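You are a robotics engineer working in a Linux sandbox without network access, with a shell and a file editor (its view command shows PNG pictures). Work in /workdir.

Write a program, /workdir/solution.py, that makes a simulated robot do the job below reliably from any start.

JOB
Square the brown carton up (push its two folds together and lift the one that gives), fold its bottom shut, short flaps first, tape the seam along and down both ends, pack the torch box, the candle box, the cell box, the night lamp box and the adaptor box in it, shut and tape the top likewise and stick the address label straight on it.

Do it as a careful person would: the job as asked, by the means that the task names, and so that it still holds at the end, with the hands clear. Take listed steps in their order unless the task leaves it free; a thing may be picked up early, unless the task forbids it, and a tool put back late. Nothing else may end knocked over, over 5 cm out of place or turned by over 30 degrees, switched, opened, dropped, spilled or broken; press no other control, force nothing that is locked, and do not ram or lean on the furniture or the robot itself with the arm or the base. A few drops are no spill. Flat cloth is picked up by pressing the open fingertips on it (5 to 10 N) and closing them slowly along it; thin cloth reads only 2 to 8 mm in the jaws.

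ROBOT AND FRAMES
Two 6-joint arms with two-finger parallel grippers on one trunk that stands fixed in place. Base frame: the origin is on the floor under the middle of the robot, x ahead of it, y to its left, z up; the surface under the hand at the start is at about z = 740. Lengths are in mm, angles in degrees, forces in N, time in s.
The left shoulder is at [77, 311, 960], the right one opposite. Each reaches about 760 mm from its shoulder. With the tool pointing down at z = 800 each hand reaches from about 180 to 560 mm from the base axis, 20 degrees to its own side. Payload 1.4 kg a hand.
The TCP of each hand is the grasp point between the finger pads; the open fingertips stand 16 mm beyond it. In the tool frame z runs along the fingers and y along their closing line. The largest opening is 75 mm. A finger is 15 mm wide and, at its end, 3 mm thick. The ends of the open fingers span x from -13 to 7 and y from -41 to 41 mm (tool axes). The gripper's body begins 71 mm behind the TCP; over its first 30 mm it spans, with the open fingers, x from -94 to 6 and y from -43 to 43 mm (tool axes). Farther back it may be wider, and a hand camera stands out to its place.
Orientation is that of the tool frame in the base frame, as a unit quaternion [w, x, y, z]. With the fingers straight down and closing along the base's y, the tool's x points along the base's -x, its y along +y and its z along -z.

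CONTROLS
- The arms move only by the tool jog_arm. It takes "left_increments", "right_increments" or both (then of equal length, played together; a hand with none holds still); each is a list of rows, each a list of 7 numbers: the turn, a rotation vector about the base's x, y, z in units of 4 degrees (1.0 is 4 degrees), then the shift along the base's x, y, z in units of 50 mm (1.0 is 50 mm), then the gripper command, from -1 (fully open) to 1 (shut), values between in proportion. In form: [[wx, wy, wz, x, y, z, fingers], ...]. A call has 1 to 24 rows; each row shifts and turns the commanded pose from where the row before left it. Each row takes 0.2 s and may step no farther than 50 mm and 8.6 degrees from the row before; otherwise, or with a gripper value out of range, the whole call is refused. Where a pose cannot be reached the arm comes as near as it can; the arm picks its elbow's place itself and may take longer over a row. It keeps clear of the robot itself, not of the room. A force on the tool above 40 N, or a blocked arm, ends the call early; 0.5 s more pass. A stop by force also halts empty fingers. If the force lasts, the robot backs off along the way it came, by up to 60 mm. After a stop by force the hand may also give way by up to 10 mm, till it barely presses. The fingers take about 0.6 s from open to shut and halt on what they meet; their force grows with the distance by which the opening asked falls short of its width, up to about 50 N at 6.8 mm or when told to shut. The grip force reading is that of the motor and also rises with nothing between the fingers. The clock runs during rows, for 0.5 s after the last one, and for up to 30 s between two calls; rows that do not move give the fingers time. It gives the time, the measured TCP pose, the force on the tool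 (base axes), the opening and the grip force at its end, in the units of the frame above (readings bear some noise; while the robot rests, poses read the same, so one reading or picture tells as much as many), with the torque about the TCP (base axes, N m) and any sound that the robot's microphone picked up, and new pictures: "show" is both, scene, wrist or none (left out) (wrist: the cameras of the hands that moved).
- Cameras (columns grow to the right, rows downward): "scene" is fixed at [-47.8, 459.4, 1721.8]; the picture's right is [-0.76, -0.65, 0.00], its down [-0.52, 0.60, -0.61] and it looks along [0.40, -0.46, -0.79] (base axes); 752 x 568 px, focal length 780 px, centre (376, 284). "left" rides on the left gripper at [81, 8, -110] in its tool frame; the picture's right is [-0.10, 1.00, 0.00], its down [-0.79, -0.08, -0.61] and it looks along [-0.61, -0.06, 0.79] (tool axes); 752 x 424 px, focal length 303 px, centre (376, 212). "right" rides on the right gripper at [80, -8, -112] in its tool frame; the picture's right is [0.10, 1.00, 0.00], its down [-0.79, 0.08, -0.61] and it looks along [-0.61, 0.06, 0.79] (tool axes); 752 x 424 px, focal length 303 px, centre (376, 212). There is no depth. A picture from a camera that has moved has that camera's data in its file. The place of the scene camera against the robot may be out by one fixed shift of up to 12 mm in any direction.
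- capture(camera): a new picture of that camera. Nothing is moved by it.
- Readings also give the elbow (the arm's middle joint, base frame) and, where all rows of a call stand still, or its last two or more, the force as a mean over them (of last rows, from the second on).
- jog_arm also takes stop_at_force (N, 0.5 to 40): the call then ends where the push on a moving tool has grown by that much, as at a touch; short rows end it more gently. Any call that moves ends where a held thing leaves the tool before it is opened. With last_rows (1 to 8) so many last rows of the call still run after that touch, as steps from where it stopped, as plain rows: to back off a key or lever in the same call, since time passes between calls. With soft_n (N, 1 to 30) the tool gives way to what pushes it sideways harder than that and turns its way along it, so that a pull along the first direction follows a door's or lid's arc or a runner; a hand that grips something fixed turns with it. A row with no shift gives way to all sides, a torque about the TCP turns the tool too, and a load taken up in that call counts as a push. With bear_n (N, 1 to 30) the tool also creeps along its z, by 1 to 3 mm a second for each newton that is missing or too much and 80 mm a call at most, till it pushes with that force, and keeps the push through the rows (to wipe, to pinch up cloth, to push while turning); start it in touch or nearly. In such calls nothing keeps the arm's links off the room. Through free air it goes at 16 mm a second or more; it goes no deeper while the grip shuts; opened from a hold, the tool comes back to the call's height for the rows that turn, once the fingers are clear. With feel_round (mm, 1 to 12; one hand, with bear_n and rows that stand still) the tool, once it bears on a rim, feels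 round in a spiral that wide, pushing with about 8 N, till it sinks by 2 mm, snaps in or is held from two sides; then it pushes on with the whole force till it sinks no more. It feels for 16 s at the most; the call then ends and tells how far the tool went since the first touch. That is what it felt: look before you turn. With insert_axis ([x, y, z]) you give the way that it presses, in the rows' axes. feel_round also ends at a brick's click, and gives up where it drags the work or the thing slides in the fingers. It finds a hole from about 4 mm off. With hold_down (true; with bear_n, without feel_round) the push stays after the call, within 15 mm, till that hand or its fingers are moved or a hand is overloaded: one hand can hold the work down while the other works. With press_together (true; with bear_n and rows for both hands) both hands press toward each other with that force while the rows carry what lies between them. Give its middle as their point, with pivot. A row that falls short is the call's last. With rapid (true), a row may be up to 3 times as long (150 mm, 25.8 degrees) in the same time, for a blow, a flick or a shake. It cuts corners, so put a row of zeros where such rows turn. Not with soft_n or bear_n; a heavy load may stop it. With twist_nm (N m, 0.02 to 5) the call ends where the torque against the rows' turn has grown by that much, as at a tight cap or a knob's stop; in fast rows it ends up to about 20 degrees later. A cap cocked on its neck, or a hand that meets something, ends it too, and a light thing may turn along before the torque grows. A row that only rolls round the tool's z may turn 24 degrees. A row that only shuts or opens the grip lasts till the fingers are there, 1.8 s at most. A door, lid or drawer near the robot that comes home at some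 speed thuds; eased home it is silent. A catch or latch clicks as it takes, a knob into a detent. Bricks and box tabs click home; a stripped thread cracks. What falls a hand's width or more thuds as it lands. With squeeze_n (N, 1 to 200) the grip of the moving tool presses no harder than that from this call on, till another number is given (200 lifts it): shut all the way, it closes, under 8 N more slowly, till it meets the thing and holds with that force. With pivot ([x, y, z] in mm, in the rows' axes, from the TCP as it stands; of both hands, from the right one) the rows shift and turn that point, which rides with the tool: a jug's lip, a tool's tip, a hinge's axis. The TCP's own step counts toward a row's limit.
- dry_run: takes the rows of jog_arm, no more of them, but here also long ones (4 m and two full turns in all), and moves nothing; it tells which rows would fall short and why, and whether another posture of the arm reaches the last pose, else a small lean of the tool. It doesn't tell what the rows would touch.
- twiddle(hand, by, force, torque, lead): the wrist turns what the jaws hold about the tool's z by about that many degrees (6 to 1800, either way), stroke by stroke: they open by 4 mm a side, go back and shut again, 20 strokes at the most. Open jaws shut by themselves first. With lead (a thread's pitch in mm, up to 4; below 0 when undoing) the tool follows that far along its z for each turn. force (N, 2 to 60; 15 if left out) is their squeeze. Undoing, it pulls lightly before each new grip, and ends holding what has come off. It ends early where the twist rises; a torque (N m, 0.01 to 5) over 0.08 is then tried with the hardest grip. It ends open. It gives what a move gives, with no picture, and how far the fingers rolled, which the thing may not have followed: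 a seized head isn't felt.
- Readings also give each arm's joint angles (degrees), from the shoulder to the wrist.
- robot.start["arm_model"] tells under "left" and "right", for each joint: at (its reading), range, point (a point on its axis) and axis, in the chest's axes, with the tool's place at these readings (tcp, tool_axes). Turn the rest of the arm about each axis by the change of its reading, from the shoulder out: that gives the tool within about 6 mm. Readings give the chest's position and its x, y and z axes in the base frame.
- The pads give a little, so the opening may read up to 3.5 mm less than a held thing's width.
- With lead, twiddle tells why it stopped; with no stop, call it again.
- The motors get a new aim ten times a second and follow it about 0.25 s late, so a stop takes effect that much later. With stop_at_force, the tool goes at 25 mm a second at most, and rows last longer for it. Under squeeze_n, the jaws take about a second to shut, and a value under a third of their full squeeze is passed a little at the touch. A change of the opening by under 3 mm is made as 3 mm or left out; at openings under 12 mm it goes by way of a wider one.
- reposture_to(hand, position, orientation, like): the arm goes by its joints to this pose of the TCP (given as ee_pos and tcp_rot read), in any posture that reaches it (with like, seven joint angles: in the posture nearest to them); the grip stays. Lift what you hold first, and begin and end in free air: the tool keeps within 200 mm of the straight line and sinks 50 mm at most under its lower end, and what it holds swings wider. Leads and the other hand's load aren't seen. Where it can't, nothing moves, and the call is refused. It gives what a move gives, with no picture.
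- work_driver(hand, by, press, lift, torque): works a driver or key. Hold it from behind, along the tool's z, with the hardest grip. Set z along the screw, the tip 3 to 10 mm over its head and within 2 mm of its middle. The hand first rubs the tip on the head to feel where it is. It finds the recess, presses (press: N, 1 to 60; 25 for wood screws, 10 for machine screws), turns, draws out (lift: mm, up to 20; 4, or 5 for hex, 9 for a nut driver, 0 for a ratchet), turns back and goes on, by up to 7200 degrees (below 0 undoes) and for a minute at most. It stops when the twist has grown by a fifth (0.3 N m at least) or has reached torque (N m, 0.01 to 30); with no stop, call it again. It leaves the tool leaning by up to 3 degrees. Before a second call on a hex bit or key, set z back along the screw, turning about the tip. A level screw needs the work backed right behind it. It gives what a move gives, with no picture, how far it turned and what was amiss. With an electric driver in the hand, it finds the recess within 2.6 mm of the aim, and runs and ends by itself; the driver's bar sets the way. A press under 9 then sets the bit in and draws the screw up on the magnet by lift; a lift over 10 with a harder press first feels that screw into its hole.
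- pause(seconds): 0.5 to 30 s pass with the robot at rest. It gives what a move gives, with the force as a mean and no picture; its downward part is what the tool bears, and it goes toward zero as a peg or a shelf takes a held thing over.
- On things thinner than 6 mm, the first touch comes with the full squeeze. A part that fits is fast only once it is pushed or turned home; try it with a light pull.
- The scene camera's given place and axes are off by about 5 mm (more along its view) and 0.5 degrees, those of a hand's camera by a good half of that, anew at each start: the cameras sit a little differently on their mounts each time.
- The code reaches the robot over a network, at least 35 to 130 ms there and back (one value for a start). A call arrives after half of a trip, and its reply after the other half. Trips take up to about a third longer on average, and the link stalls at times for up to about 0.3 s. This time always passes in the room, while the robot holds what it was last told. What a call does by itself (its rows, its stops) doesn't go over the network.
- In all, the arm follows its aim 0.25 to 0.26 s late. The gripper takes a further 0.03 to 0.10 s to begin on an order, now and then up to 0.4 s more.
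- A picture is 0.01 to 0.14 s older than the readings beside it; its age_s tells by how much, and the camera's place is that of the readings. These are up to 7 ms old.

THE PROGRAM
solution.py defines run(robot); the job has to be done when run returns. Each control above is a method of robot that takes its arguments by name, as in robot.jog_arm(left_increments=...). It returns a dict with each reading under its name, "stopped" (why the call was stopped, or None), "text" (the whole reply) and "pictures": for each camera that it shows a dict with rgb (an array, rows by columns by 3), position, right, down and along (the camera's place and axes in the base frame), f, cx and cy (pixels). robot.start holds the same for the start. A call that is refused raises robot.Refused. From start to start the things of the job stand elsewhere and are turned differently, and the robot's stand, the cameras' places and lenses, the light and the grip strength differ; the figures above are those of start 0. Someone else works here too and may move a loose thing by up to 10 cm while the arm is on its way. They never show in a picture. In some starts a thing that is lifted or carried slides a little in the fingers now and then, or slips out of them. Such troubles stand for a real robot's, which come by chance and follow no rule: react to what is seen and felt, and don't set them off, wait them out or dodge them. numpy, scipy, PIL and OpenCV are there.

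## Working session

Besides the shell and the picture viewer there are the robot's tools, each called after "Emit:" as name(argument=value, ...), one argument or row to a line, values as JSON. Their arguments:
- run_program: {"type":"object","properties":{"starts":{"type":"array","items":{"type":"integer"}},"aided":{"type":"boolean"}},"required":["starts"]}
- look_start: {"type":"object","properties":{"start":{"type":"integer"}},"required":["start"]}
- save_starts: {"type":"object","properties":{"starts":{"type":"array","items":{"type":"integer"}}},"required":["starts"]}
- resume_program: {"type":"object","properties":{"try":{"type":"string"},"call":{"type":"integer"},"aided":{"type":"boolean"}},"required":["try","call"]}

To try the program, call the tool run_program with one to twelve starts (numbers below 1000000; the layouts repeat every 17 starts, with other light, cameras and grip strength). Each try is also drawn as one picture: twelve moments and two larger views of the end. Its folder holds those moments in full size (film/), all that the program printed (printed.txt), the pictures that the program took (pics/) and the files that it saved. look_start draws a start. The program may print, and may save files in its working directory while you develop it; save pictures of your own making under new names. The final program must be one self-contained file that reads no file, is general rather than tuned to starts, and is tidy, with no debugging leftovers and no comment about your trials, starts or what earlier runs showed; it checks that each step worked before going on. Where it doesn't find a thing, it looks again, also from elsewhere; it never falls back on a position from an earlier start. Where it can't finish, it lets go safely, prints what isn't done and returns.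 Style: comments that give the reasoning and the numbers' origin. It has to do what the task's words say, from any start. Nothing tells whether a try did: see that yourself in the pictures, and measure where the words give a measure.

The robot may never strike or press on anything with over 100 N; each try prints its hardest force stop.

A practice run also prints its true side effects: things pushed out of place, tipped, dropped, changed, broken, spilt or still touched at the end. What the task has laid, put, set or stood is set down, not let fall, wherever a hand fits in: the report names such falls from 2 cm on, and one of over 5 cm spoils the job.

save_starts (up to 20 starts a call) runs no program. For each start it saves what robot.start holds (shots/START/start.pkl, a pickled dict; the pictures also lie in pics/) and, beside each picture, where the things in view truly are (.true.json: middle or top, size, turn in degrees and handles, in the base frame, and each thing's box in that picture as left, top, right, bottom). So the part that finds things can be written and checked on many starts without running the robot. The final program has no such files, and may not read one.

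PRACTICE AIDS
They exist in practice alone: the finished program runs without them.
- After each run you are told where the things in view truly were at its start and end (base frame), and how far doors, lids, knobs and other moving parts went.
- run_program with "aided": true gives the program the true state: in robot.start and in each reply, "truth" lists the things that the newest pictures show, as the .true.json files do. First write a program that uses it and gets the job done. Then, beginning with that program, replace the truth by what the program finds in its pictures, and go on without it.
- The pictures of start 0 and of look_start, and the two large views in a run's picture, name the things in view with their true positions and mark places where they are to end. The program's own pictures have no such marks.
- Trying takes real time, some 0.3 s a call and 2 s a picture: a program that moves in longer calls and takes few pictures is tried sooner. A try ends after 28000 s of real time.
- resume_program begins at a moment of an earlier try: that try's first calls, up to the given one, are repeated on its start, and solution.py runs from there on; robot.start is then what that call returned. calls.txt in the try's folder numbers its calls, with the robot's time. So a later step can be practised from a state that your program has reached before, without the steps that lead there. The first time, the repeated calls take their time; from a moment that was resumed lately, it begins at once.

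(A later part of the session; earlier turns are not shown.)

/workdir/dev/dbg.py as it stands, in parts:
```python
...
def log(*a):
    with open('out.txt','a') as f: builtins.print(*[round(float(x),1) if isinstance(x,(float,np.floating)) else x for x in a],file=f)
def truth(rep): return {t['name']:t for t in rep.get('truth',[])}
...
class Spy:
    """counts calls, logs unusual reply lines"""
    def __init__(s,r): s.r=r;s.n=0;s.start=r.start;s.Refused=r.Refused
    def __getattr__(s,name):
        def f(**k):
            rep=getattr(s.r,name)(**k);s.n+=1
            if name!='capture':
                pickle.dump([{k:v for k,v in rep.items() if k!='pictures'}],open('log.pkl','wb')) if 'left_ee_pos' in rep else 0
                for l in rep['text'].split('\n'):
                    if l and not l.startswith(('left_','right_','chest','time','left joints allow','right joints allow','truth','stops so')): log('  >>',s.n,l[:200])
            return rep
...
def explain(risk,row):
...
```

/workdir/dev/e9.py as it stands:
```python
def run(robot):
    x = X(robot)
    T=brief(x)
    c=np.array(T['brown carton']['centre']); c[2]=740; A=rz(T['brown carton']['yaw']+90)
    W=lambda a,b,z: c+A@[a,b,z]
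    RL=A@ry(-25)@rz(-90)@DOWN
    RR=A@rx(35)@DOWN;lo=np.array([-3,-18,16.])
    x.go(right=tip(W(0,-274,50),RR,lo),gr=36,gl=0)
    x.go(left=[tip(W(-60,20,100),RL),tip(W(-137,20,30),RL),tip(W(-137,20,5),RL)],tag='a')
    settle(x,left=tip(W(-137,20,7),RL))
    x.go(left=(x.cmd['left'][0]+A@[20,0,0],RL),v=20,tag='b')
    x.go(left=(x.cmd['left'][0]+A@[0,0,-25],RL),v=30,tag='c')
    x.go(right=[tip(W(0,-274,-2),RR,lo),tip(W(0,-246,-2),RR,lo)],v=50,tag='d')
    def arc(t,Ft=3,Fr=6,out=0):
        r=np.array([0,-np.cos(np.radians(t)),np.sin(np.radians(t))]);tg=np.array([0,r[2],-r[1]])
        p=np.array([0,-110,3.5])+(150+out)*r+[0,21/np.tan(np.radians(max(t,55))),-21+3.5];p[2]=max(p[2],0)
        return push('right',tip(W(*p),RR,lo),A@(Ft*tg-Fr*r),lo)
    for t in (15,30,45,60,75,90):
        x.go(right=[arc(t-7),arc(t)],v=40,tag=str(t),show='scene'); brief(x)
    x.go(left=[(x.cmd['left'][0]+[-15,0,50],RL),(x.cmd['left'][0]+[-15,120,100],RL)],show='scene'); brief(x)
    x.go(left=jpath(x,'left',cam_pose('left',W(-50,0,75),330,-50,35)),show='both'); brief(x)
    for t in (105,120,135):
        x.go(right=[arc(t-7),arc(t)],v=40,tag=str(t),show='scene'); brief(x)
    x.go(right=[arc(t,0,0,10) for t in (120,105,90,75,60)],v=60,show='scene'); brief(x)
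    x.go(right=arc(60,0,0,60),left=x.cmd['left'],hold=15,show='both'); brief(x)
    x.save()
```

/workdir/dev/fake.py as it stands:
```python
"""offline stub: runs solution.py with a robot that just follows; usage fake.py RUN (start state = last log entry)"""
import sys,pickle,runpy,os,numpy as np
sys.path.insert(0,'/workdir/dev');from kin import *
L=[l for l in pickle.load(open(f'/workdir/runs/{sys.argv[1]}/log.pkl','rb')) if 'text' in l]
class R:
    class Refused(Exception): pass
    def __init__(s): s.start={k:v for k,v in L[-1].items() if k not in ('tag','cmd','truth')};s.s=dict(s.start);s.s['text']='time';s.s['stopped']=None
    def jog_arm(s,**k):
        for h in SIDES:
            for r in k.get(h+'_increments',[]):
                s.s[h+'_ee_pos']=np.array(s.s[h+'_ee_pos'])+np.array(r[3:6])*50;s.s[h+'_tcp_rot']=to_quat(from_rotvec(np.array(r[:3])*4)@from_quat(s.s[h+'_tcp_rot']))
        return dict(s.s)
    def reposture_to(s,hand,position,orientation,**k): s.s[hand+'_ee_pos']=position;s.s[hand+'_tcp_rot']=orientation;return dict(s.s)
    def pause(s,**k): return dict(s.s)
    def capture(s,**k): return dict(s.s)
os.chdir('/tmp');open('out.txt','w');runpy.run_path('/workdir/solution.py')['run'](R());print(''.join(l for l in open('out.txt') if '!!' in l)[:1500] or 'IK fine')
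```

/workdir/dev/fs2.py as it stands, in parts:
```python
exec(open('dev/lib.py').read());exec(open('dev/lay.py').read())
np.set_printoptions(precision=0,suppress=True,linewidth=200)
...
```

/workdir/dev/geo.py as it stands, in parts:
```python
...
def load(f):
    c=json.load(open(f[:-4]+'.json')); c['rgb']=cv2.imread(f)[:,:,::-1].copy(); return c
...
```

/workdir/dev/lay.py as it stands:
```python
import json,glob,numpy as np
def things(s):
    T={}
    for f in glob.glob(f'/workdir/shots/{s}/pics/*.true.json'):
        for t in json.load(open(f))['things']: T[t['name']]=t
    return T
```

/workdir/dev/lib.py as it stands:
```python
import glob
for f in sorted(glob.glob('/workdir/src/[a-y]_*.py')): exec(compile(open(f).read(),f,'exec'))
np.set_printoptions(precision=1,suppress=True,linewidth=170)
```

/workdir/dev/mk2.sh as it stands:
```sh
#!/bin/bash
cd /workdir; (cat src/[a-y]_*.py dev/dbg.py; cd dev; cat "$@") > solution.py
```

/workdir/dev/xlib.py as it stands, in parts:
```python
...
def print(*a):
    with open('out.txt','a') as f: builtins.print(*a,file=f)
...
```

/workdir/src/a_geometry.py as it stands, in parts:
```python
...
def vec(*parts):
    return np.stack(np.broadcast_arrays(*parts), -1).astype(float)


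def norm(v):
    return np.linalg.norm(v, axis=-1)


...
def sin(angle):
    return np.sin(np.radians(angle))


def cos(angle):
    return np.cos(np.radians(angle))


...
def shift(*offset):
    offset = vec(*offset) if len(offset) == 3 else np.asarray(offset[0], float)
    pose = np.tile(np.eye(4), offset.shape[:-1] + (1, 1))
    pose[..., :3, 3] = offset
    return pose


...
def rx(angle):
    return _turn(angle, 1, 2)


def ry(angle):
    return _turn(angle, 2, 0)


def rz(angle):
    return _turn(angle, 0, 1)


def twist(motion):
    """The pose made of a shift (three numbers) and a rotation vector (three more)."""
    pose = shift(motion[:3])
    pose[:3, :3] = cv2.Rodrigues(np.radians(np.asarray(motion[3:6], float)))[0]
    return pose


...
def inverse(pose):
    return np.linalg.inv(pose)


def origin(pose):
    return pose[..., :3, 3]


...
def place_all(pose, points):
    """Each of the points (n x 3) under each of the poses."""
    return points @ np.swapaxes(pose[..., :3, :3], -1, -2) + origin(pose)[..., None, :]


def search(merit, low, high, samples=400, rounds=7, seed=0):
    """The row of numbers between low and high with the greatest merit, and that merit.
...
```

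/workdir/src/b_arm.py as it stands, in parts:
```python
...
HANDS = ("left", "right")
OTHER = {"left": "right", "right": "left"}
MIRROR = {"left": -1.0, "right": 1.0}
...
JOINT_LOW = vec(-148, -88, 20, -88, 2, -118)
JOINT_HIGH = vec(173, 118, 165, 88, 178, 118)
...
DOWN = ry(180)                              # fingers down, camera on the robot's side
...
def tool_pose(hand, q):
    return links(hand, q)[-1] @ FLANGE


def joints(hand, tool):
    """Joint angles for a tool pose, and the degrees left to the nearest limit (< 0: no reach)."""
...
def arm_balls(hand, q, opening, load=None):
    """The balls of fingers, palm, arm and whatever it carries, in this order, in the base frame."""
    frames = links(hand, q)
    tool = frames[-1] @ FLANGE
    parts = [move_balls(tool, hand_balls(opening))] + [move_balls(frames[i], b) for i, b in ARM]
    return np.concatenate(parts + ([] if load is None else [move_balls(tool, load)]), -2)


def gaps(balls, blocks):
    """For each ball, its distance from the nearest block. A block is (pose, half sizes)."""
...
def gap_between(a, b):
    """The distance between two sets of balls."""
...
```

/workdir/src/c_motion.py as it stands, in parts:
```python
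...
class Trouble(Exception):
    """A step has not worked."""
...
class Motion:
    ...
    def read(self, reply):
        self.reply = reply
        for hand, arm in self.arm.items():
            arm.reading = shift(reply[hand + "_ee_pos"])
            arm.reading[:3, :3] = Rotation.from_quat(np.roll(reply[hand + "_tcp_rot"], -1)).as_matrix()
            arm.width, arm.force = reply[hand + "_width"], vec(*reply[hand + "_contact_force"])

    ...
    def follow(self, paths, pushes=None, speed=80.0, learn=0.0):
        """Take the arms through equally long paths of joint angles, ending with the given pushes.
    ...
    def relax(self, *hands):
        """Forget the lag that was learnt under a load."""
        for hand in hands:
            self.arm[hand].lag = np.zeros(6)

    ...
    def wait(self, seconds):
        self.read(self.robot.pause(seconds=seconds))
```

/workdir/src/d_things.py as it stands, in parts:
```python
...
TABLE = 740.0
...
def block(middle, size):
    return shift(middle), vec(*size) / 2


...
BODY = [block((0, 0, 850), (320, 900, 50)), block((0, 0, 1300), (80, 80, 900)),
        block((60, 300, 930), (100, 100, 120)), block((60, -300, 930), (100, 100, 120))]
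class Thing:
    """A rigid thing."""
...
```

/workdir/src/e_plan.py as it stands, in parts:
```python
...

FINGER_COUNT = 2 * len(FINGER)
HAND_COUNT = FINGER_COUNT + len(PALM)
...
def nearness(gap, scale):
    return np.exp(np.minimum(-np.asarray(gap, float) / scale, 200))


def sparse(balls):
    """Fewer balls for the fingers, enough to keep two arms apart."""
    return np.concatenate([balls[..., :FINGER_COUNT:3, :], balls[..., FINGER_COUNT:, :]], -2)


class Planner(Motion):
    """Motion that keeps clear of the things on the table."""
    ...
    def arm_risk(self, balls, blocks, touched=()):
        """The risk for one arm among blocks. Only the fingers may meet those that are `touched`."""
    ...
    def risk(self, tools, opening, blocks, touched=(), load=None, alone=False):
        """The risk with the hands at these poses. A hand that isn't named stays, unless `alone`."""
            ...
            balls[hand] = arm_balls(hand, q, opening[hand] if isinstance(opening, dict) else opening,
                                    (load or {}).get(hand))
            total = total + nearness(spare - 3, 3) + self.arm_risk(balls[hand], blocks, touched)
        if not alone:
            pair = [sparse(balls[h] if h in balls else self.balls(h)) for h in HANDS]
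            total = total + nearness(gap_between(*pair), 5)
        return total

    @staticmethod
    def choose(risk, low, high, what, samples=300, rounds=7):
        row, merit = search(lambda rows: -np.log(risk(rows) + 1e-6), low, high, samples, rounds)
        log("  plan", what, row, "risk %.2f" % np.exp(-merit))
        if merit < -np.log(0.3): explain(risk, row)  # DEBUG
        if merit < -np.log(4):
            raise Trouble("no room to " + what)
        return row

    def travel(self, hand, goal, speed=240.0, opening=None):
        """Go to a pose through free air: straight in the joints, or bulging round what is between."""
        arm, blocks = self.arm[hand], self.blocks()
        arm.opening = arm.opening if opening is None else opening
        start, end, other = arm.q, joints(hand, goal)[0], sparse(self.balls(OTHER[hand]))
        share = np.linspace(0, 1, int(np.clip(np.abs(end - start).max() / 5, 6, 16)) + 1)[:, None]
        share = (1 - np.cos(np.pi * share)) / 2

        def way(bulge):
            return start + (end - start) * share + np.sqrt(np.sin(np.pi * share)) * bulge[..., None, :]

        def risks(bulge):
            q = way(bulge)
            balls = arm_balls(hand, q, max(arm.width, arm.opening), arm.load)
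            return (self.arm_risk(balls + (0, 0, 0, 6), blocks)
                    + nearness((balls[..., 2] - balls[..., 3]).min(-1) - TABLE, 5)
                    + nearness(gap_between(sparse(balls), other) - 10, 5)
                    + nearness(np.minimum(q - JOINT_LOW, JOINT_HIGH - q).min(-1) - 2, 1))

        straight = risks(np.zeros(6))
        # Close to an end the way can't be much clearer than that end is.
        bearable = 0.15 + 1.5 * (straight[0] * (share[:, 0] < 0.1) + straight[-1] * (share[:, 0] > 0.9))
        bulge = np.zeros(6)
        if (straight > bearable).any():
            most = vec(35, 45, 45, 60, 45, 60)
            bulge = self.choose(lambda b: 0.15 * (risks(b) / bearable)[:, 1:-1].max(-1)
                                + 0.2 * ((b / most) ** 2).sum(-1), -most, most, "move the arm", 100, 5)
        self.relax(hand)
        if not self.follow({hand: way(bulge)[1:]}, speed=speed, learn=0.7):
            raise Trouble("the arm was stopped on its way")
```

View /tmp/m.png

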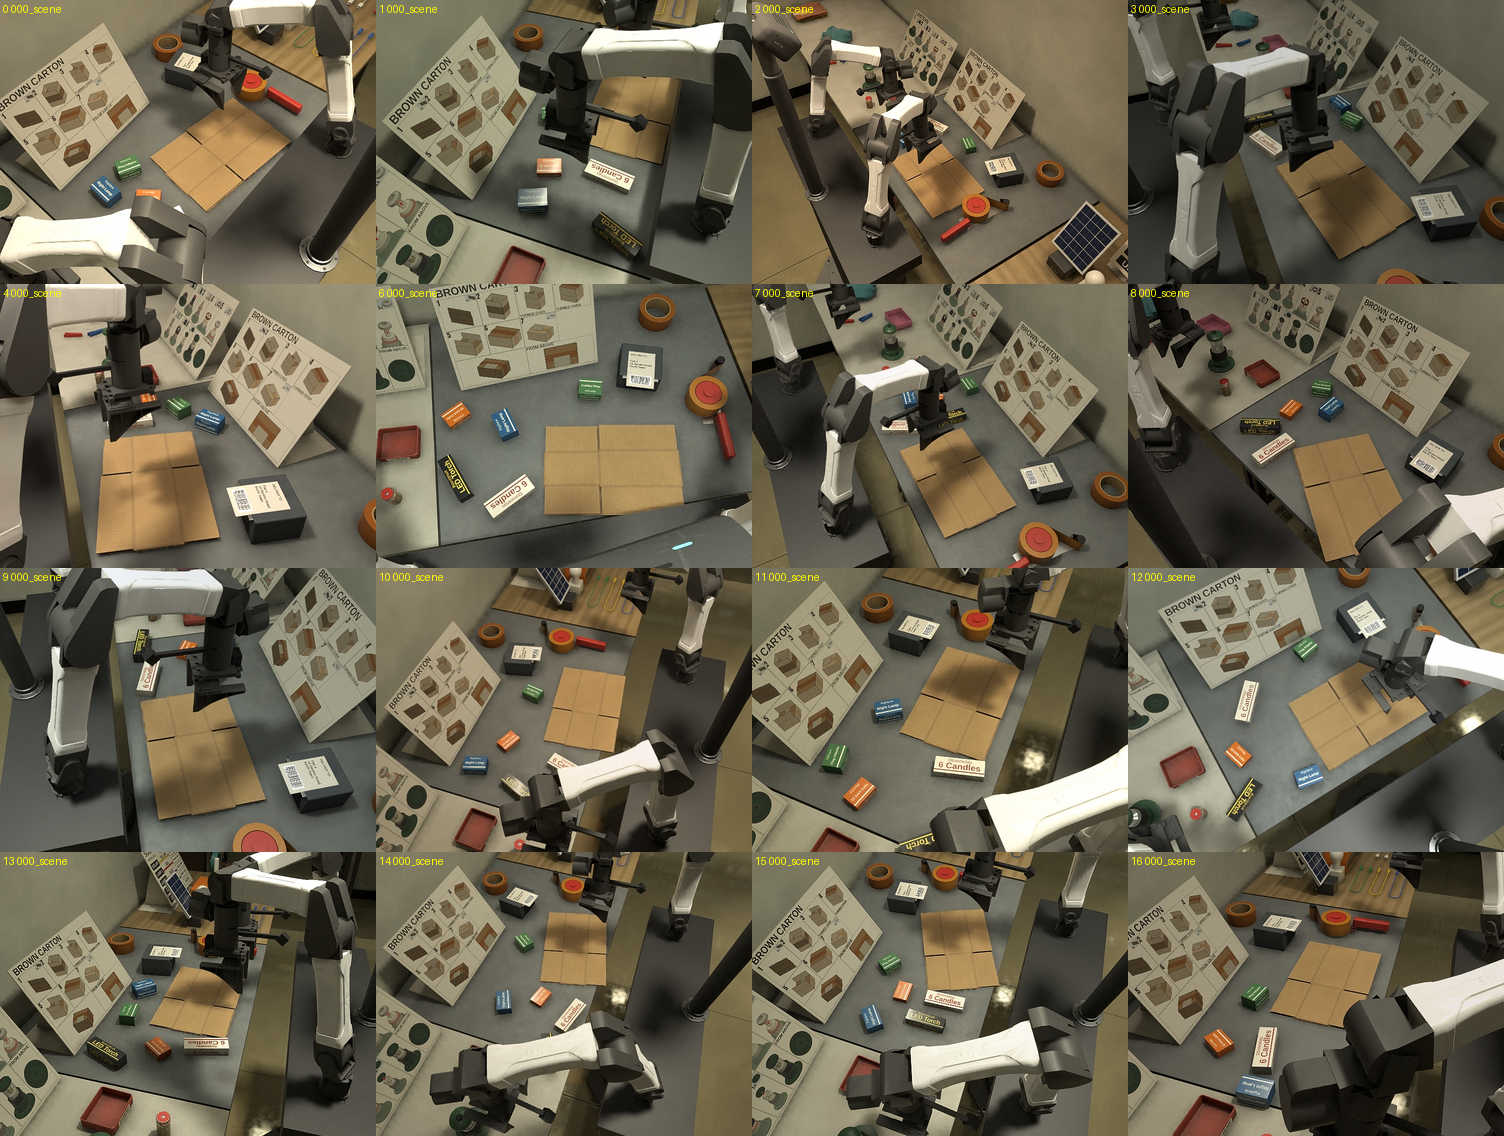

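```bash
cd /workdir
cat > dev/design.py <<'E'
exec(open('dev/lib.py').read())
rng=np.random.default_rng(0)
def mount(h):
    s=-MIRROR[h];M=np.eye(4);M[:3]=np.array([[-.1*s,1,0],[-.79,-.08*s,-.61],[-.61,-.06*s,.79],[81,8*s,-111]]).T;u,_,v=np.linalg.svd(M[:3,:3]);M[:3,:3]=u@v;return M
UN=[block((500,0,790),(700,1600,120)),block((760,0,880),(400,1600,280)),block((500,720,850),(700,400,220)),block((500,-780,850),(700,400,300))]
def px(C,P):
    p=place_all(inverse(C),P);uv=p[...,:2]/np.maximum(p[...,2:],1)*303+(376,212)
    return uv,(abs(uv[...,0]-376)<370)&(uv[...,1]>5)&(uv[...,1]<420)&(uv[...,1]<np.interp(abs(uv[...,0]-376),(0,90,170,175),(165,305,320,424)))
cart=vec(*np.meshgrid(np.linspace(240,560,5),np.linspace(-340,110,6)),750).reshape(-1,3)
area=vec(*np.meshgrid(np.linspace(220,760,7),np.linspace(-580,430,12)),780).reshape(-1,3)
for h in HANDS:
    s=-MIRROR[h]
    q=rng.uniform([-25,-35,30,-75,15,-105],[75,60,140,80,165,105],(60000,6));C=tool_pose(h,q)@mount(h)
    ok=(px(C,cart)[1].mean(1)>.8)&(C[:,2,3]>1060)&(C[:,2,3]<1300)&(norm(origin(C)[:,:2]-(400,-110))<.9*(C[:,2,3]-740));q=q[ok]
    b=arm_balls(h,q,0);ok=(gaps(b,UN).min(1)>35)&(gaps(b[:,:HAND_COUNT],BODY).min(1)>70);q=q[ok];C=tool_pose(h,q)@mount(h);print(len(q))
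    cam=lambda q,x:tool_pose(h,q+x[:6])@mount(h)@twist(x[6:])
    uv,vis=px(C,cart);J=np.stack([((px(cam(q,e*.01),cart)[0]-uv)*100*vis[...,None]).reshape(len(q),-1) for e in np.eye(12)],-1)
    S=np.eye(60)*1.**2+J[...,:6]@np.swapaxes(J[...,:6],1,2)*.15**2;I=np.swapaxes(J,1,2)@np.linalg.solve(S,J)
    W=shift(rng.uniform((300,-150,745),(560,150,930),(400,3)))@rz(-s*40)@ry(rng.uniform(-50,0,400))@rx(rng.uniform(-35,35,400))@rz(rng.uniform(-90,90,400))@DOWN;qw,m=joints(h,W);qw=qw[m>3]
    K=np.stack([(origin(tool_pose(h,qw+e*.01))-origin(tool_pose(h,qw)))*100 for e in np.eye(6)],-1).reshape(-1,6);A=K.T@K/len(qw)
    I0=np.diag(1/np.r_[[2]*6,[2]*3,[.3]*3]**2);cov=px(C,area)[1]&(norm(area[:,:2]-origin(C)[:,None,:2])<1.2*(C[:,2,3:]-780));mine=area[:,1]*s>-150
    def cost(sel):
        e=np.sqrt((np.linalg.inv(I0+I[sel].sum(0)+I)[:,:6,:6]*A).sum((1,2)));return e+3*np.exp(-.7*(cov[sel].sum(0)+cov)[:,mine]).mean(1),e
    sel=[]
    for i in range(8): sel.append(int(cost(sel)[0].argmin()))
    for it in range(24): sel=sel[1:];c,e=cost(sel);sel.append(int(c.argmin()))
    print(h,'rms',e[sel[-1]]);print(cov[sel].sum(0).reshape(12,7).T)
    import itertools
    home=vec(-15,0,85,60,90,0);best=min(itertools.permutations(sel),key=lambda p:np.abs(np.diff(np.vstack([home,q[list(p)],home]),axis=0)).max(1).sum())
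    for i in best: print([int(5*round(v/5)) for v in q[i]],origin(C[i]),origin(tool_pose(h,q[i])))
E
timeout 280 python dev/design.py; python - <<'E'
import sys;sys.path.insert(0,'/workdir/dev')
from lay import *
for s in range(17):
    T=things(s);print(s,*[f"{n.split()[-1][:4]}{[int(v) for v in T[n]['centre'][:2]]}{T[n]['yaw']:.0f}".replace(' ','') for n in ('carton leaflet','brown carton','label feeder','address label','red tape gun') if n in T])
print([(n,t.get('size'),t.get('tilt')) for s in (6,) for n,t in things(s).items() if 'flap' not in n and 'wall' not in n],things(0).get('carton leaflet'))
E
cat dev/e9.py | cut -c1-250
```

```text
129
left rms 1.3900512298066035
[[0 0 1 1 5 6 6 6 6 4 2 1]
 [0 0 1 2 8 8 7 8 7 5 2 0]
 [0 0 3 3 7 8 8 8 7 4 3 1]
 [0 1 3 3 6 7 8 7 4 2 2 0]
 [0 0 2 3 5 5 5 5 2 1 1 0]
 [0 0 0 1 0 3 4 4 4 2 2 0]
 [0 0 0 0 0 0 3 3 3 3 2 2]]
[65, 15, 85, 70, 120, -100] [ 332.9   -5.6 1172.5] [ 319.9  -16.9 1035.9]
[60, -25, 115, 75, 115, -85] [ 270.2  224.2 1186.8] [ 257.1  186.  1055.2]
[70, 15, 95, 60, 145, -5] [ 192.3  102.3 1084.8] [ 301.8   44.4 1024.8]
[45, 10, 70, 75, 80, 75] [ 188.5  -13.5 1205. ] [ 282.7  -29.5 1105.9]
[45, 5, 65, 70, 75, 90] [ 167.7  -12.4 1291.7] [ 266.8  -43.3 1201.2]
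[0, 25, 100, 40, 30, 100] [ 436.   183.6 1133.5] [ 466.   131.7 1009.6]
[-20, 0, 100, 60, 25, 105] [ 377.5  298.2 1248.1] [ 419.6  246.4 1127.7]
[-20, 0, 100, 60, 25, 105] [ 377.5  298.2 1248.1] [ 419.6  246.4 1127.7]
74
right rms 1.4131944545205626
[[2 2 4 4 3 4 3 2 2 0 0 0]
 [2 2 4 5 6 6 8 6 4 2 0 0]
 [2 4 4 7 7 8 8 5 5 4 0 0]
 [0 4 4 6 7 7 7 5 4 3 1 0]
 [2 2 4 5 6 6 4 5 4 1 0 0]
 [2 2 2 0 3 3 4 3 0 0 0 0]
 [2 2 2 2 1 1 1 1 0 0 0 0]]
[65, -10, 125, 55, 140, -95] [ 272.2 -140.  1163. ] [ 305.8 -153.2 1030.2]
[65, -10, 125, 55, 140, -95] [ 272.2 -140.  1163. ] [ 305.8 -153.2 1030.2]
[10, 15, 60, 70, 85, -95] [ 473.6 -344.4 1241.7] [ 509.4 -250.8 1147.4]
[-10, 0, 75, 75, 100, -65] [ 291.9 -477.3 1213.6] [ 378.4 -434.7 1115.3]
[-10, 0, 75, 75, 100, -65] [ 291.9 -477.3 1213.6] [ 378.4 -434.7 1115.3]
[65, -15, 120, 80, 150, 20] [ 121.4 -238.7 1096.3] [ 247.3 -208.7 1049.6]
[65, 20, 75, 55, 105, 105] [ 180.6  165.7 1133.5] [ 294.6  149.2 1058.1]
[-20, -5, 105, 50, 20, 80] [ 297.3 -283.7 1239.5] [ 393.2 -238.4 1151.7]
0 cart[357,-87]-98 labe[618,-350]-74
1 cart[285,-4]-91 labe[503,-177]-105
2 cart[425,-13]-89 labe[654,-234]-108
3 cart[467,-10]-82 labe[659,-273]-104
4 cart[379,41]-103 labe[538,-218]-102
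5 cart[410,35]-90 labe[630,-210]-90
6 cart[321,-77]-100 labe[560,-283]-107
7 cart[459,-157]-89 labe[688,-383]-102
8 cart[432,21]-119 labe[601,-161]-85 gun[420,-335]-11
9 cart[360,-115]-90 labe[580,-360]-90
10 cart[377,-76]-84 labe[677,-293]-78
11 cart[460,-15]-90 labe[680,-260]-90
12 cart[410,35]-90 labe[630,-210]-90
13 cart[467,-44]-91 labe[648,-293]-83
14 cart[402,-146]-76 labe[704,-354]-98
15 cart[377,-132]-66 labe[650,-359]-83
16 cart[510,-115]-90 labe[730,-360]-90 gun[539,-501]2
[('brown carton', [220.0, 101.0, 4.0], 0), ('torch box', [125.0, 38.0, 38.0], 0), ('brown carton inside', [208.0, 138.0], None), ('candle box', [130.0, 46.0, 30.0], 0), ('cell box', [68.0, 48.0, 24.0], 0), ('night lamp box', [75.0, 50.0, 40.0], 0), ('adaptor box', [66.0, 50.0, 40.0], 0), ('address label', [76.0, 114.0, 0.0], 0), ('leaking battery', [33.0, 33.0, 61.0], 0), ('lantern hood', [59.0, 59.0, 32.0], 0), ('lantern globe', [51.0, 51.0, 62.0], 0), ('reflector', [41.0, 41.0, 13.0], 0), ('lamp unit', [51.0, 51.0, 59.0], 0), ('screw collar', [59.0, 59.0, 28.0], 0), ('lantern base', [102.0, 102.0, 52.0], 0), ('scrap tray', [110.0, 90.0, 30.0], 0)] None
def run(robot):
    x = X(robot)
    T=brief(x)
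    c=np.array(T['brown carton']['centre']); c[2]=740; A=rz(T['brown carton']['yaw']+90)
    W=lambda a,b,z: c+A@[a,b,z]
    RL=A@ry(-25)@rz(-90)@DOWN
    RR=A@rx(35)@DOWN;lo=np.array([-3,-18,16.])
    x.go(right=tip(W(0,-274,50),RR,lo),gr=36,gl=0)
    x.go(left=[tip(W(-60,20,100),RL),tip(W(-137,20,30),RL),tip(W(-137,20,5),RL)],tag='a')
    settle(x,left=tip(W(-137,20,7),RL))
    x.go(left=(x.cmd['left'][0]+A@[20,0,0],RL),v=20,tag='b')
    x.go(left=(x.cmd['left'][0]+A@[0,0,-25],RL),v=30,tag='c')
    x.go(right=[tip(W(0,-274,-2),RR,lo),tip(W(0,-246,-2),RR,lo)],v=50,tag='d')
    def arc(t,Ft=3,Fr=6,out=0):
        r=np.array([0,-np.cos(np.radians(t)),np.sin(np.radians(t))]);tg=np.array([0,r[2],-r[1]])
        p=np.array([0,-110,3.5])+(150+out)*r+[0,21/np.tan(np.radians(max(t,55))),-21+3.5];p[2]=max(p[2],0)
        return push('right',tip(W(*p),RR,lo),A@(Ft*tg-Fr*r),lo)
    for t in (15,30,45,60,75,90):
        x.go(right=[arc(t-7),arc(t)],v=40,tag=str(t),show='scene'); brief(x)
    x.go(left=[(x.cmd['left'][0]+[-15,0,50],RL),(x.cmd['left'][0]+[-15,120,100],RL)],show='scene'); brief(x)
    x.go(left=jpath(x,'left',cam_pose('left',W(-50,0,75),330,-50,35)),show='both'); brief(x)
    for t in (105,120,135):
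        x.go(right=[arc(t-7),arc(t)],v=40,tag=str(t),show='scene'); brief(x)
    x.go(right=[arc(t,0,0,10) for t in (120,105,90,75,60)],v=60,show='scene'); brief(x)
    x.go(right=arc(60,0,0,60),left=x.cmd['left'],hold=15,show='both'); brief(x)
    x.save()
```

```bash
cd /workdir; python - <<'E'
s=open('src/e_plan.py').read()
a=s.index("    @staticmethod\n    def choose")
s=s[:a]+'''    @staticmethod
    def choose(risk, low, high, what, samples=300, rounds=7):
        """The least risky row of numbers between low and high. A poor one is searched for again."""
        found = []
        for effort in (1, 2, 3):
            found.append(search(lambda rows: -np.log(risk(rows) + 1e-6), low, high,
                                samples * effort, rounds * effort, effort))
            row, merit = max(found, key=lambda pair: pair[1])
            if np.exp(-merit) < 0.5 * effort:
                break
        if merit < -np.log(0.3) or what != "move the arm": log("  plan", what, row, "risk %.2f" % np.exp(-merit))  # DEBUG
        if merit < -np.log(0.3): explain(risk, row)  # DEBUG
        if np.exp(-merit) > MOST_RISK:
            raise Trouble("no room to " + what)
        return row

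    def travel(self, hand, goal, speed=240.0, opening=None):
        """Go to a pose through free air: straight in the joints, or bulging round what is between."""
        arm, blocks = self.arm[hand], self.blocks()
        arm.opening = arm.opening if opening is None else opening
        start, end, other = arm.q, joints(hand, goal)[0], sparse(self.balls(OTHER[hand]))
        share = np.linspace(0, 1, int(np.clip(np.abs(end - start).max() / 5, 6, 16)) + 1)[:, None]
        share = (1 - np.cos(np.pi * share)) / 2

        def way(bulge):
            early, late = bulge[..., None, :6], bulge[..., None, :6] + bulge[..., None, 6:]
            hump = np.sqrt(np.sin(np.pi * share))
            return start + (end - start) * share + hump * (early + (late - early) * share)

        def risks(bulge):
            q = way(bulge)
            balls = arm_balls(hand, q, max(arm.width, arm.opening), arm.load)
            return (self.arm_risk(balls + (0, 0, 0, 6), blocks)
                    + nearness((balls[..., 2] - balls[..., 3]).min(-1) - TABLE, 5)
                    + nearness(gap_between(sparse(balls), other) - 10, 5)
                    + nearness(np.minimum(q - JOINT_LOW, JOINT_HIGH - q).min(-1) - 2, 1))

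        bulge = np.zeros(12)
        straight = risks(bulge)
        # Close to an end the way can't be much clearer than that end is.
        bearable = 0.15 + 1.5 * (straight[0] * (share[:, 0] < 0.1) + straight[-1] * (share[:, 0] > 0.9))
        if (straight > bearable).any():
            most = np.tile(vec(35, 45, 45, 60, 45, 60), 2) * np.repeat([1, 0.5], 6)
            bulge = self.choose(lambda b: 0.15 * (risks(b) / bearable)[:, 1:-1].max(-1)
                                + 0.1 * ((b / most) ** 2).sum(-1), -most, most, "move the arm", 100, 5)
        self.relax(hand)
        if not self.follow({hand: way(bulge)[1:]}, speed=speed, learn=0.7):
            raise Trouble("the arm was stopped on its way")


'''
s=s.replace("FINGER_COUNT = 2","MOST_RISK = 4.0\nFINGER_COUNT = 2")
open('src/e_plan.py','w').write(s)
s=open('dev/dbg.py').read()
s=s.replace("            if name!='capture':\n","            if name=='capture':\n                with open('shots.pkl','ab') as f: pickle.dump(dict(n=s.n,camera=k['camera'],truth=truth(rep),last=s.last,pic={a:b for a,b in rep.get('pictures',{}).get(k['camera'],{}).items() if a!='rgb'}),f)\n            else:\n                s.last={k:v for k,v in rep.items() if k.startswith(('left_','right_'))}\n")
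s=s.replace("s.Refused=r.Refused","s.Refused=r.Refused;s.last={k:v for k,v in r.start.items() if k.startswith(('left_','right_'))}")
open('dev/dbg.py','w').write(s)
E
cat > dev/e33.py <<'E'
SURVEY=[[-10,0,75,75,100,-65],[10,15,60,70,85,-95],[60,-15,120,65,130,-90],[65,15,85,70,120,-100],[65,0,100,70,145,0],[30,0,110,55,100,0],[15,0,75,65,100,0],[45,10,70,75,80,75],[65,20,75,55,105,105],[0,20,95,45,30,100],[-20,-5,105,55,25,90],[0,10,70,70,85,30]]
HOME=[-25,-10,95,70,90,0]
def run(robot):
    x=Planner(Spy(robot))
    x.things['unseen']=Thing(np.eye(4),[block((500,0,790),(700,1600,120)),block((760,0,880),(400,1600,280)),block((500,720,830),(700,400,200)),block((500,-780,850),(700,400,300))])
    for h in HANDS: x.travel(h,tool_pose(h,HOME),opening=0)
    x.robot.capture(camera='scene')
    for h in HANDS:
        for q in SURVEY:
            x.travel(h,tool_pose(h,q));a=x.arm[h].q;x.wait(.5);log(h,np.round((x.arm[h].q-a)*100));x.robot.capture(camera=h)
        x.travel(h,tool_pose(h,HOME))
    x.robot.capture(camera='scene')
E
dev/mk2.sh e33.py; cp runs/005_start6/log.pkl /tmp/l.pkl; mkdir -p runs/zero; python - <<'E'
import pickle
d=pickle.load(open('/workdir/shots/0/start.pkl','rb'));d.pop('pictures');d['text']='';pickle.dump([d],open('/workdir/runs/zero/log.pkl','wb'))
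E
mv runs/zero /tmp/zero; sed -i "s#f'/workdir/runs/{sys.argv\[1\]}/log.pkl'#os.path.join('/workdir/runs',sys.argv[1],'log.pkl')#" dev/fake.py; time timeout 280 python dev/fake.py /tmp/zero; grep -E 'plan|why' /tmp/out.txt
```

```text
IK fine
real	0m0.954s
user	0m0.925s
sys	0m0.095s
```

Emit:
run_program(
  starts=[0,1,2,3,4,6,7,8,9,10,11,13],
  aided=true,
)

```text
start 0: the program ran to its end; ended at 95 s after 78 calls; force stops 0; side effects: none; picture: runs/040_start0/film.png
truly, at the start (base frame, mm): brown carton middle [357.0, -87.0, 742.0], turned -98.0 degrees; torch box middle [278.0, 232.0, 759.0], turned 166.0 degrees; brown carton inside top [313.0, -81.0, 818.0], turned -98.0 degrees; candle box middle [258.0, 123.0, 755.0], turned 158.0 degrees; cell box middle [394.0, 113.0, 752.0], turned -142.0 degrees; night lamp box middle [498.0, 177.0, 760.0], turned 177.0 degrees; adaptor box middle [508.0, 80.0, 760.0], turned -115.0 degrees; address label middle [618.0, -350.0, 815.0], turned -74.0 degrees; leaking battery middle [325.0, 430.0, 771.0], turned -90.0 degrees; brown carton back wall middle [337.0, -236.0, 751.0], turned to 178.0 degrees (shut 90.0, open 0.0); lantern globe middle [405.0, 580.0, 834.0], turned -90.0 degrees; brown carton back top flap middle [425.0, -247.0, 751.0], turned to 0.0 degrees (shut 90.0, open 0.0); brown carton back bottom flap middle [249.0, -224.0, 751.0], turned to 0.0 degrees (shut 90.0, open 0.0); screw collar middle [405.0, 580.0, 797.0], turned -90.0 degrees; brown carton left wall middle [361.0, -52.0, 748.0], turned to 2.0 degrees (shut 90.0, open 0.0); brown carton front top flap middle [445.0, -99.0, 742.0], turned to 0.0 degrees (shut 90.0, open 0.0)
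truly, at the end (base frame, mm): brown carton middle [357.0, -87.0, 742.0], turned -98.0 degrees; torch box middle [278.0, 232.0, 759.0], turned 166.0 degrees; brown carton inside top [313.0, -81.0, 818.0], turned -98.0 degrees; candle box middle [258.0, 123.0, 755.0], turned 158.0 degrees; cell box middle [394.0, 113.0, 752.0], turned -142.0 degrees; night lamp box middle [498.0, 177.0, 760.0], turned 177.0 degrees; adaptor box middle [508.0, 80.0, 760.0], turned -115.0 degrees; address label middle [618.0, -350.0, 815.0], turned -74.0 degrees; lantern hood middle [405.0, 580.0, 874.0], turned -90.0 degrees; lantern globe middle [405.0, 580.0, 834.0], turned -90.0 degrees; red tape gun middle [392.0, -435.0, 769.0], turned -3.0 degrees; screw collar middle [405.0, 580.0, 797.0], turned -90.0 degrees; brown carton back wall middle [337.0, -236.0, 751.0], turned to 178.0 degrees (shut 90.0, open 0.0); scrap tray middle [475.0, 415.0, 755.0], turned -93.0 degrees; brown carton back bottom flap middle [249.0, -224.0, 751.0], turned to 0.0 degrees (shut 90.0, open 0.0); lantern base middle [405.0, 580.0, 766.0], turned -90.0 degrees
truly, parts that move: brown carton back wall turns from 90 (shut) to 0 (open) degrees: 178 at the start, 178 to 178 on the way, 178 at the end; brown carton back top flap turns from 90 (shut) to 0 (open) degrees: 0 at the start, 0 to 0 on the way, 0 at the end; brown carton back bottom flap turns from 90 (shut) to 0 (open) degrees: 0 at the start, 0 to 0 on the way, 0 at the end; brown carton left wall turns from 90 (shut) to 0 (open) degrees: 2 at the start, 2 to 2 on the way, 2 at the end; brown carton front top flap turns from 90 (shut) to 0 (open) degrees: 0 at the start, 0 to 0 on the way, 0 at the end; brown carton front bottom flap turns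 from 90 (shut) to 0 (open) degrees: 0 at the start, 0 to 0 on the way, 0 at the end; brown carton left top flap turns from 90 (shut) to 0 (open) degrees: 0 at the start, 0 to 0 on the way, 0 at the end; brown carton left bottom flap turns from 90 (shut) to 0 (open) degrees: 0 at the start, 0 to 0 on the way, 0 at the end

start 1: the program ran to its end; ended at 98 s after 78 calls; force stops 0; side effects: none; picture: runs/040_start1/film.png
truly, at the start (base frame, mm): brown carton middle [285.0, -4.0, 742.0], turned -91.0 degrees; torch box middle [236.0, 354.0, 759.0], turned -23.0 degrees; brown carton inside top [241.0, -4.0, 818.0], turned -91.0 degrees; candle box middle [294.0, 196.0, 755.0], turned -8.0 degrees; cell box middle [460.0, 220.0, 752.0], turned -161.0 degrees; night lamp box middle [463.0, 332.0, 760.0], turned -158.0 degrees; adaptor box middle [513.0, 43.0, 760.0], turned 20.0 degrees; address label middle [503.0, -177.0, 815.0], turned -105.0 degrees; brown carton left wall middle [286.0, 31.0, 748.0], turned to 2.0 degrees (shut 90.0, open 0.0); brown carton back wall middle [283.0, -154.0, 751.0], turned to 178.0 degrees (shut 90.0, open 0.0); brown carton front bottom flap middle [196.0, -3.0, 742.0], turned to 0.0 degrees (shut 90.0, open 0.0); brown carton left bottom flap middle [201.0, 32.0, 748.0], turned to 0.0 degrees (shut 90.0, open 0.0); brown carton back bottom flap middle [194.0, -153.0, 751.0], turned to 0.0 degrees (shut 90.0, open 0.0); brown carton front top flap middle [374.0, -5.0, 742.0], turned to 0.0 degrees (shut 90.0, open 0.0); brown carton left top flap middle [371.0, 30.0, 748.0], turned to 0.0 degrees (shut 90.0, open 0.0); brown carton back top flap middle [372.0, -155.0, 751.0], turned to 0.0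 degrees (shut 90.0, open 0.0)
truly, at the end (base frame, mm): brown carton middle [285.0, -4.0, 742.0], turned -91.0 degrees; torch box middle [236.0, 354.0, 759.0], turned -23.0 degrees; candle box middle [294.0, 196.0, 755.0], turned -8.0 degrees; cell box middle [460.0, 220.0, 752.0], turned -161.0 degrees; night lamp box middle [463.0, 332.0, 760.0], turned -158.0 degrees; adaptor box middle [513.0, 43.0, 760.0], turned 20.0 degrees; address label middle [503.0, -177.0, 815.0], turned -105.0 degrees; red tape gun middle [350.0, -390.0, 769.0], turned 5.0 degrees; scrap tray middle [425.0, 515.0, 755.0], turned -93.0 degrees; brown carton back top flap middle [372.0, -155.0, 751.0], turned to 0.0 degrees (shut 90.0, open 0.0); label feeder middle [528.0, -184.0, 777.0], turned -105.0 degrees
truly, parts that move: brown carton left wall turns from 90 (shut) to 0 (open) degrees: 2 at the start, 2 to 2 on the way, 2 at the end; brown carton back wall turns from 90 (shut) to 0 (open) degrees: 178 at the start, 178 to 178 on the way, 178 at the end; brown carton front bottom flap turns from 90 (shut) to 0 (open) degrees: 0 at the start, 0 to 0 on the way, 0 at the end; brown carton left bottom flap turns from 90 (shut) to 0 (open) degrees: 0 at the start, 0 to 0 on the way, 0 at the end; brown carton back bottom flap turns from 90 (shut) to 0 (open) degrees: 0 at the start, 0 to 0 on the way, 0 at the end; brown carton front top flap turns from 90 (shut) to 0 (open) degrees: 0 at the start, 0 to 0 on the way, 0 at the end; brown carton left top flap turns from 90 (shut) to 0 (open) degrees: 0 at the start, 0 to 0 on the way, 0 at the end; brown carton back top flap turns from 90 (shut) to 0 (open) degrees: 0 at the start, 0 to 0 on the way, 0 at the end

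start 2: the program ran to its end; ended at 101 s after 78 calls; force stops 0; side effects: none; picture: runs/040_start2/film.png
truly, at the start (base frame, mm): brown carton middle [425.0, -13.0, 742.0], turned -89.0 degrees; torch box middle [395.0, 249.0, 759.0], turned -177.0 degrees; brown carton inside top [380.0, -14.0, 818.0], turned -89.0 degrees; candle box middle [575.0, 169.0, 755.0], turned -67.0 degrees; cell box middle [408.0, 336.0, 752.0], turned 20.0 degrees; night lamp box middle [394.0, 169.0, 760.0], turned -74.0 degrees; adaptor box middle [639.0, -28.0, 760.0], turned -106.0 degrees; address label middle [654.0, -234.0, 815.0], turned -108.0 degrees; brown carton back bottom flap middle [338.0, -164.0, 751.0], turned to 0.0 degrees (shut 90.0, open 0.0); brown carton right bottom flap middle [342.0, -199.0, 744.0], turned to -0.0 degrees (shut 90.0, open 0.0); brown carton front bottom flap middle [336.0, -14.0, 742.0], turned to 0.0 degrees (shut 90.0, open 0.0); brown carton back wall middle [426.0, -163.0, 751.0], turned to 178.0 degrees (shut 90.0, open 0.0); brown carton left bottom flap middle [339.0, 21.0, 748.0], turned to 0.0 degrees (shut 90.0, open 0.0); brown carton left wall middle [424.0, 22.0, 748.0], turned to 2.0 degrees (shut 90.0, open 0.0); brown carton back top flap middle [515.0, -162.0, 751.0], turned to 0.0 degrees (shut 90.0, open 0.0); brown carton front top flap middle [513.0, -12.0, 742.0], turned to 0.0 degrees (shut 90.0, open 0.0)
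truly, at the end (base frame, mm): torch box middle [395.0, 249.0, 759.0], turned -177.0 degrees; candle box middle [575.0, 169.0, 755.0], turned -67.0 degrees; cell box middle [408.0, 336.0, 752.0], turned 20.0 degrees; night lamp box middle [394.0, 169.0, 760.0], turned -74.0 degrees; adaptor box middle [639.0, -28.0, 760.0], turned -106.0 degrees; address label middle [654.0, -234.0, 815.0], turned -108.0 degrees; leaking battery middle [375.0, 480.0, 771.0], turned -90.0 degrees; lantern hood middle [455.0, 630.0, 874.0], turned -90.0 degrees; red tape gun middle [427.0, -345.0, 769.0], turned 6.0 degrees; lantern globe middle [455.0, 630.0, 834.0], turned -90.0 degrees; reflector middle [455.0, 630.0, 820.0], turned -90.0 degrees; lamp unit middle [455.0, 630.0, 821.0], turned -90.0 degrees; screw collar middle [455.0, 630.0, 797.0], turned -90.0 degrees; brown carton right bottom flap middle [342.0, -199.0, 744.0], turned to -0.0 degrees (shut 90.0, open 0.0); scrap tray middle [525.0, 465.0, 755.0], turned -93.0 degrees; brown carton back bottom flap middle [338.0, -164.0, 751.0], turned to 0.0 degrees (shut 90.0, open 0.0)
truly, parts that move: brown carton back bottom flap turns from 90 (shut) to 0 (open) degrees: 0 at the start, 0 to 0 on the way, 0 at the end; brown carton right bottom flap turns from 90 (shut) to 0 (open) degrees: -0 at the start, -0 to -0 on the way, -0 at the end; brown carton front bottom flap turns from 90 (shut) to 0 (open) degrees: 0 at the start, 0 to 0 on the way, 0 at the end; brown carton back wall turns from 90 (shut) to 0 (open) degrees: 178 at the start, 178 to 178 on the way, 178 at the end; brown carton left bottom flap turns from 90 (shut) to 0 (open) degrees: 0 at the start, 0 to 0 on the way, 0 at the end; brown carton left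 wall turns from 90 (shut) to 0 (open) degrees: 2 at the start, 2 to 2 on the way, 2 at the end; brown carton back top flap turns from 90 (shut) to 0 (open) degrees: 0 at the start, 0 to 0 on the way, 0 at the end; brown carton front top flap turns from 90 (shut) to 0 (open) degrees: 0 at the start, 0 to 0 on the way, 0 at the end

start 3: the program ran to its end; ended at 97 s after 78 calls; force stops 0; side effects: none; picture: runs/040_start3/film.png
truly, at the start (base frame, mm): brown carton middle [467.0, -10.0, 742.0], turned -82.0 degrees; torch box middle [336.0, 298.0, 759.0], turned 4.0 degrees; brown carton inside top [423.0, -16.0, 818.0], turned -82.0 degrees; candle box middle [330.0, 175.0, 755.0], turned -66.0 degrees; cell box middle [512.0, 279.0, 752.0], turned -51.0 degrees; night lamp box middle [647.0, 275.0, 760.0], turned 104.0 degrees; adaptor box middle [643.0, 174.0, 760.0], turned 120.0 degrees; address label middle [659.0, -273.0, 815.0], turned -104.0 degrees; brown carton front bottom flap middle [379.0, -23.0, 742.0], turned to 0.0 degrees (shut 90.0, open 0.0); brown carton back bottom flap middle [401.0, -171.0, 751.0], turned to 0.0 degrees (shut 90.0, open 0.0); brown carton left bottom flap middle [378.0, 12.0, 748.0], turned to 0.0 degrees (shut 90.0, open 0.0); brown carton right bottom flap middle [410.0, -205.0, 744.0], turned to -0.0 degrees (shut 90.0, open 0.0); leaking battery middle [375.0, 480.0, 771.0], turned -90.0 degrees; brown carton back wall middle [489.0, -158.0, 751.0], turned to 178.0 degrees (shut 90.0, open 0.0); brown carton left wall middle [462.0, 25.0, 748.0], turned to 2.0 degrees (shut 90.0, open 0.0); lantern hood middle [455.0, 630.0, 874.0], turned -90.0 degrees
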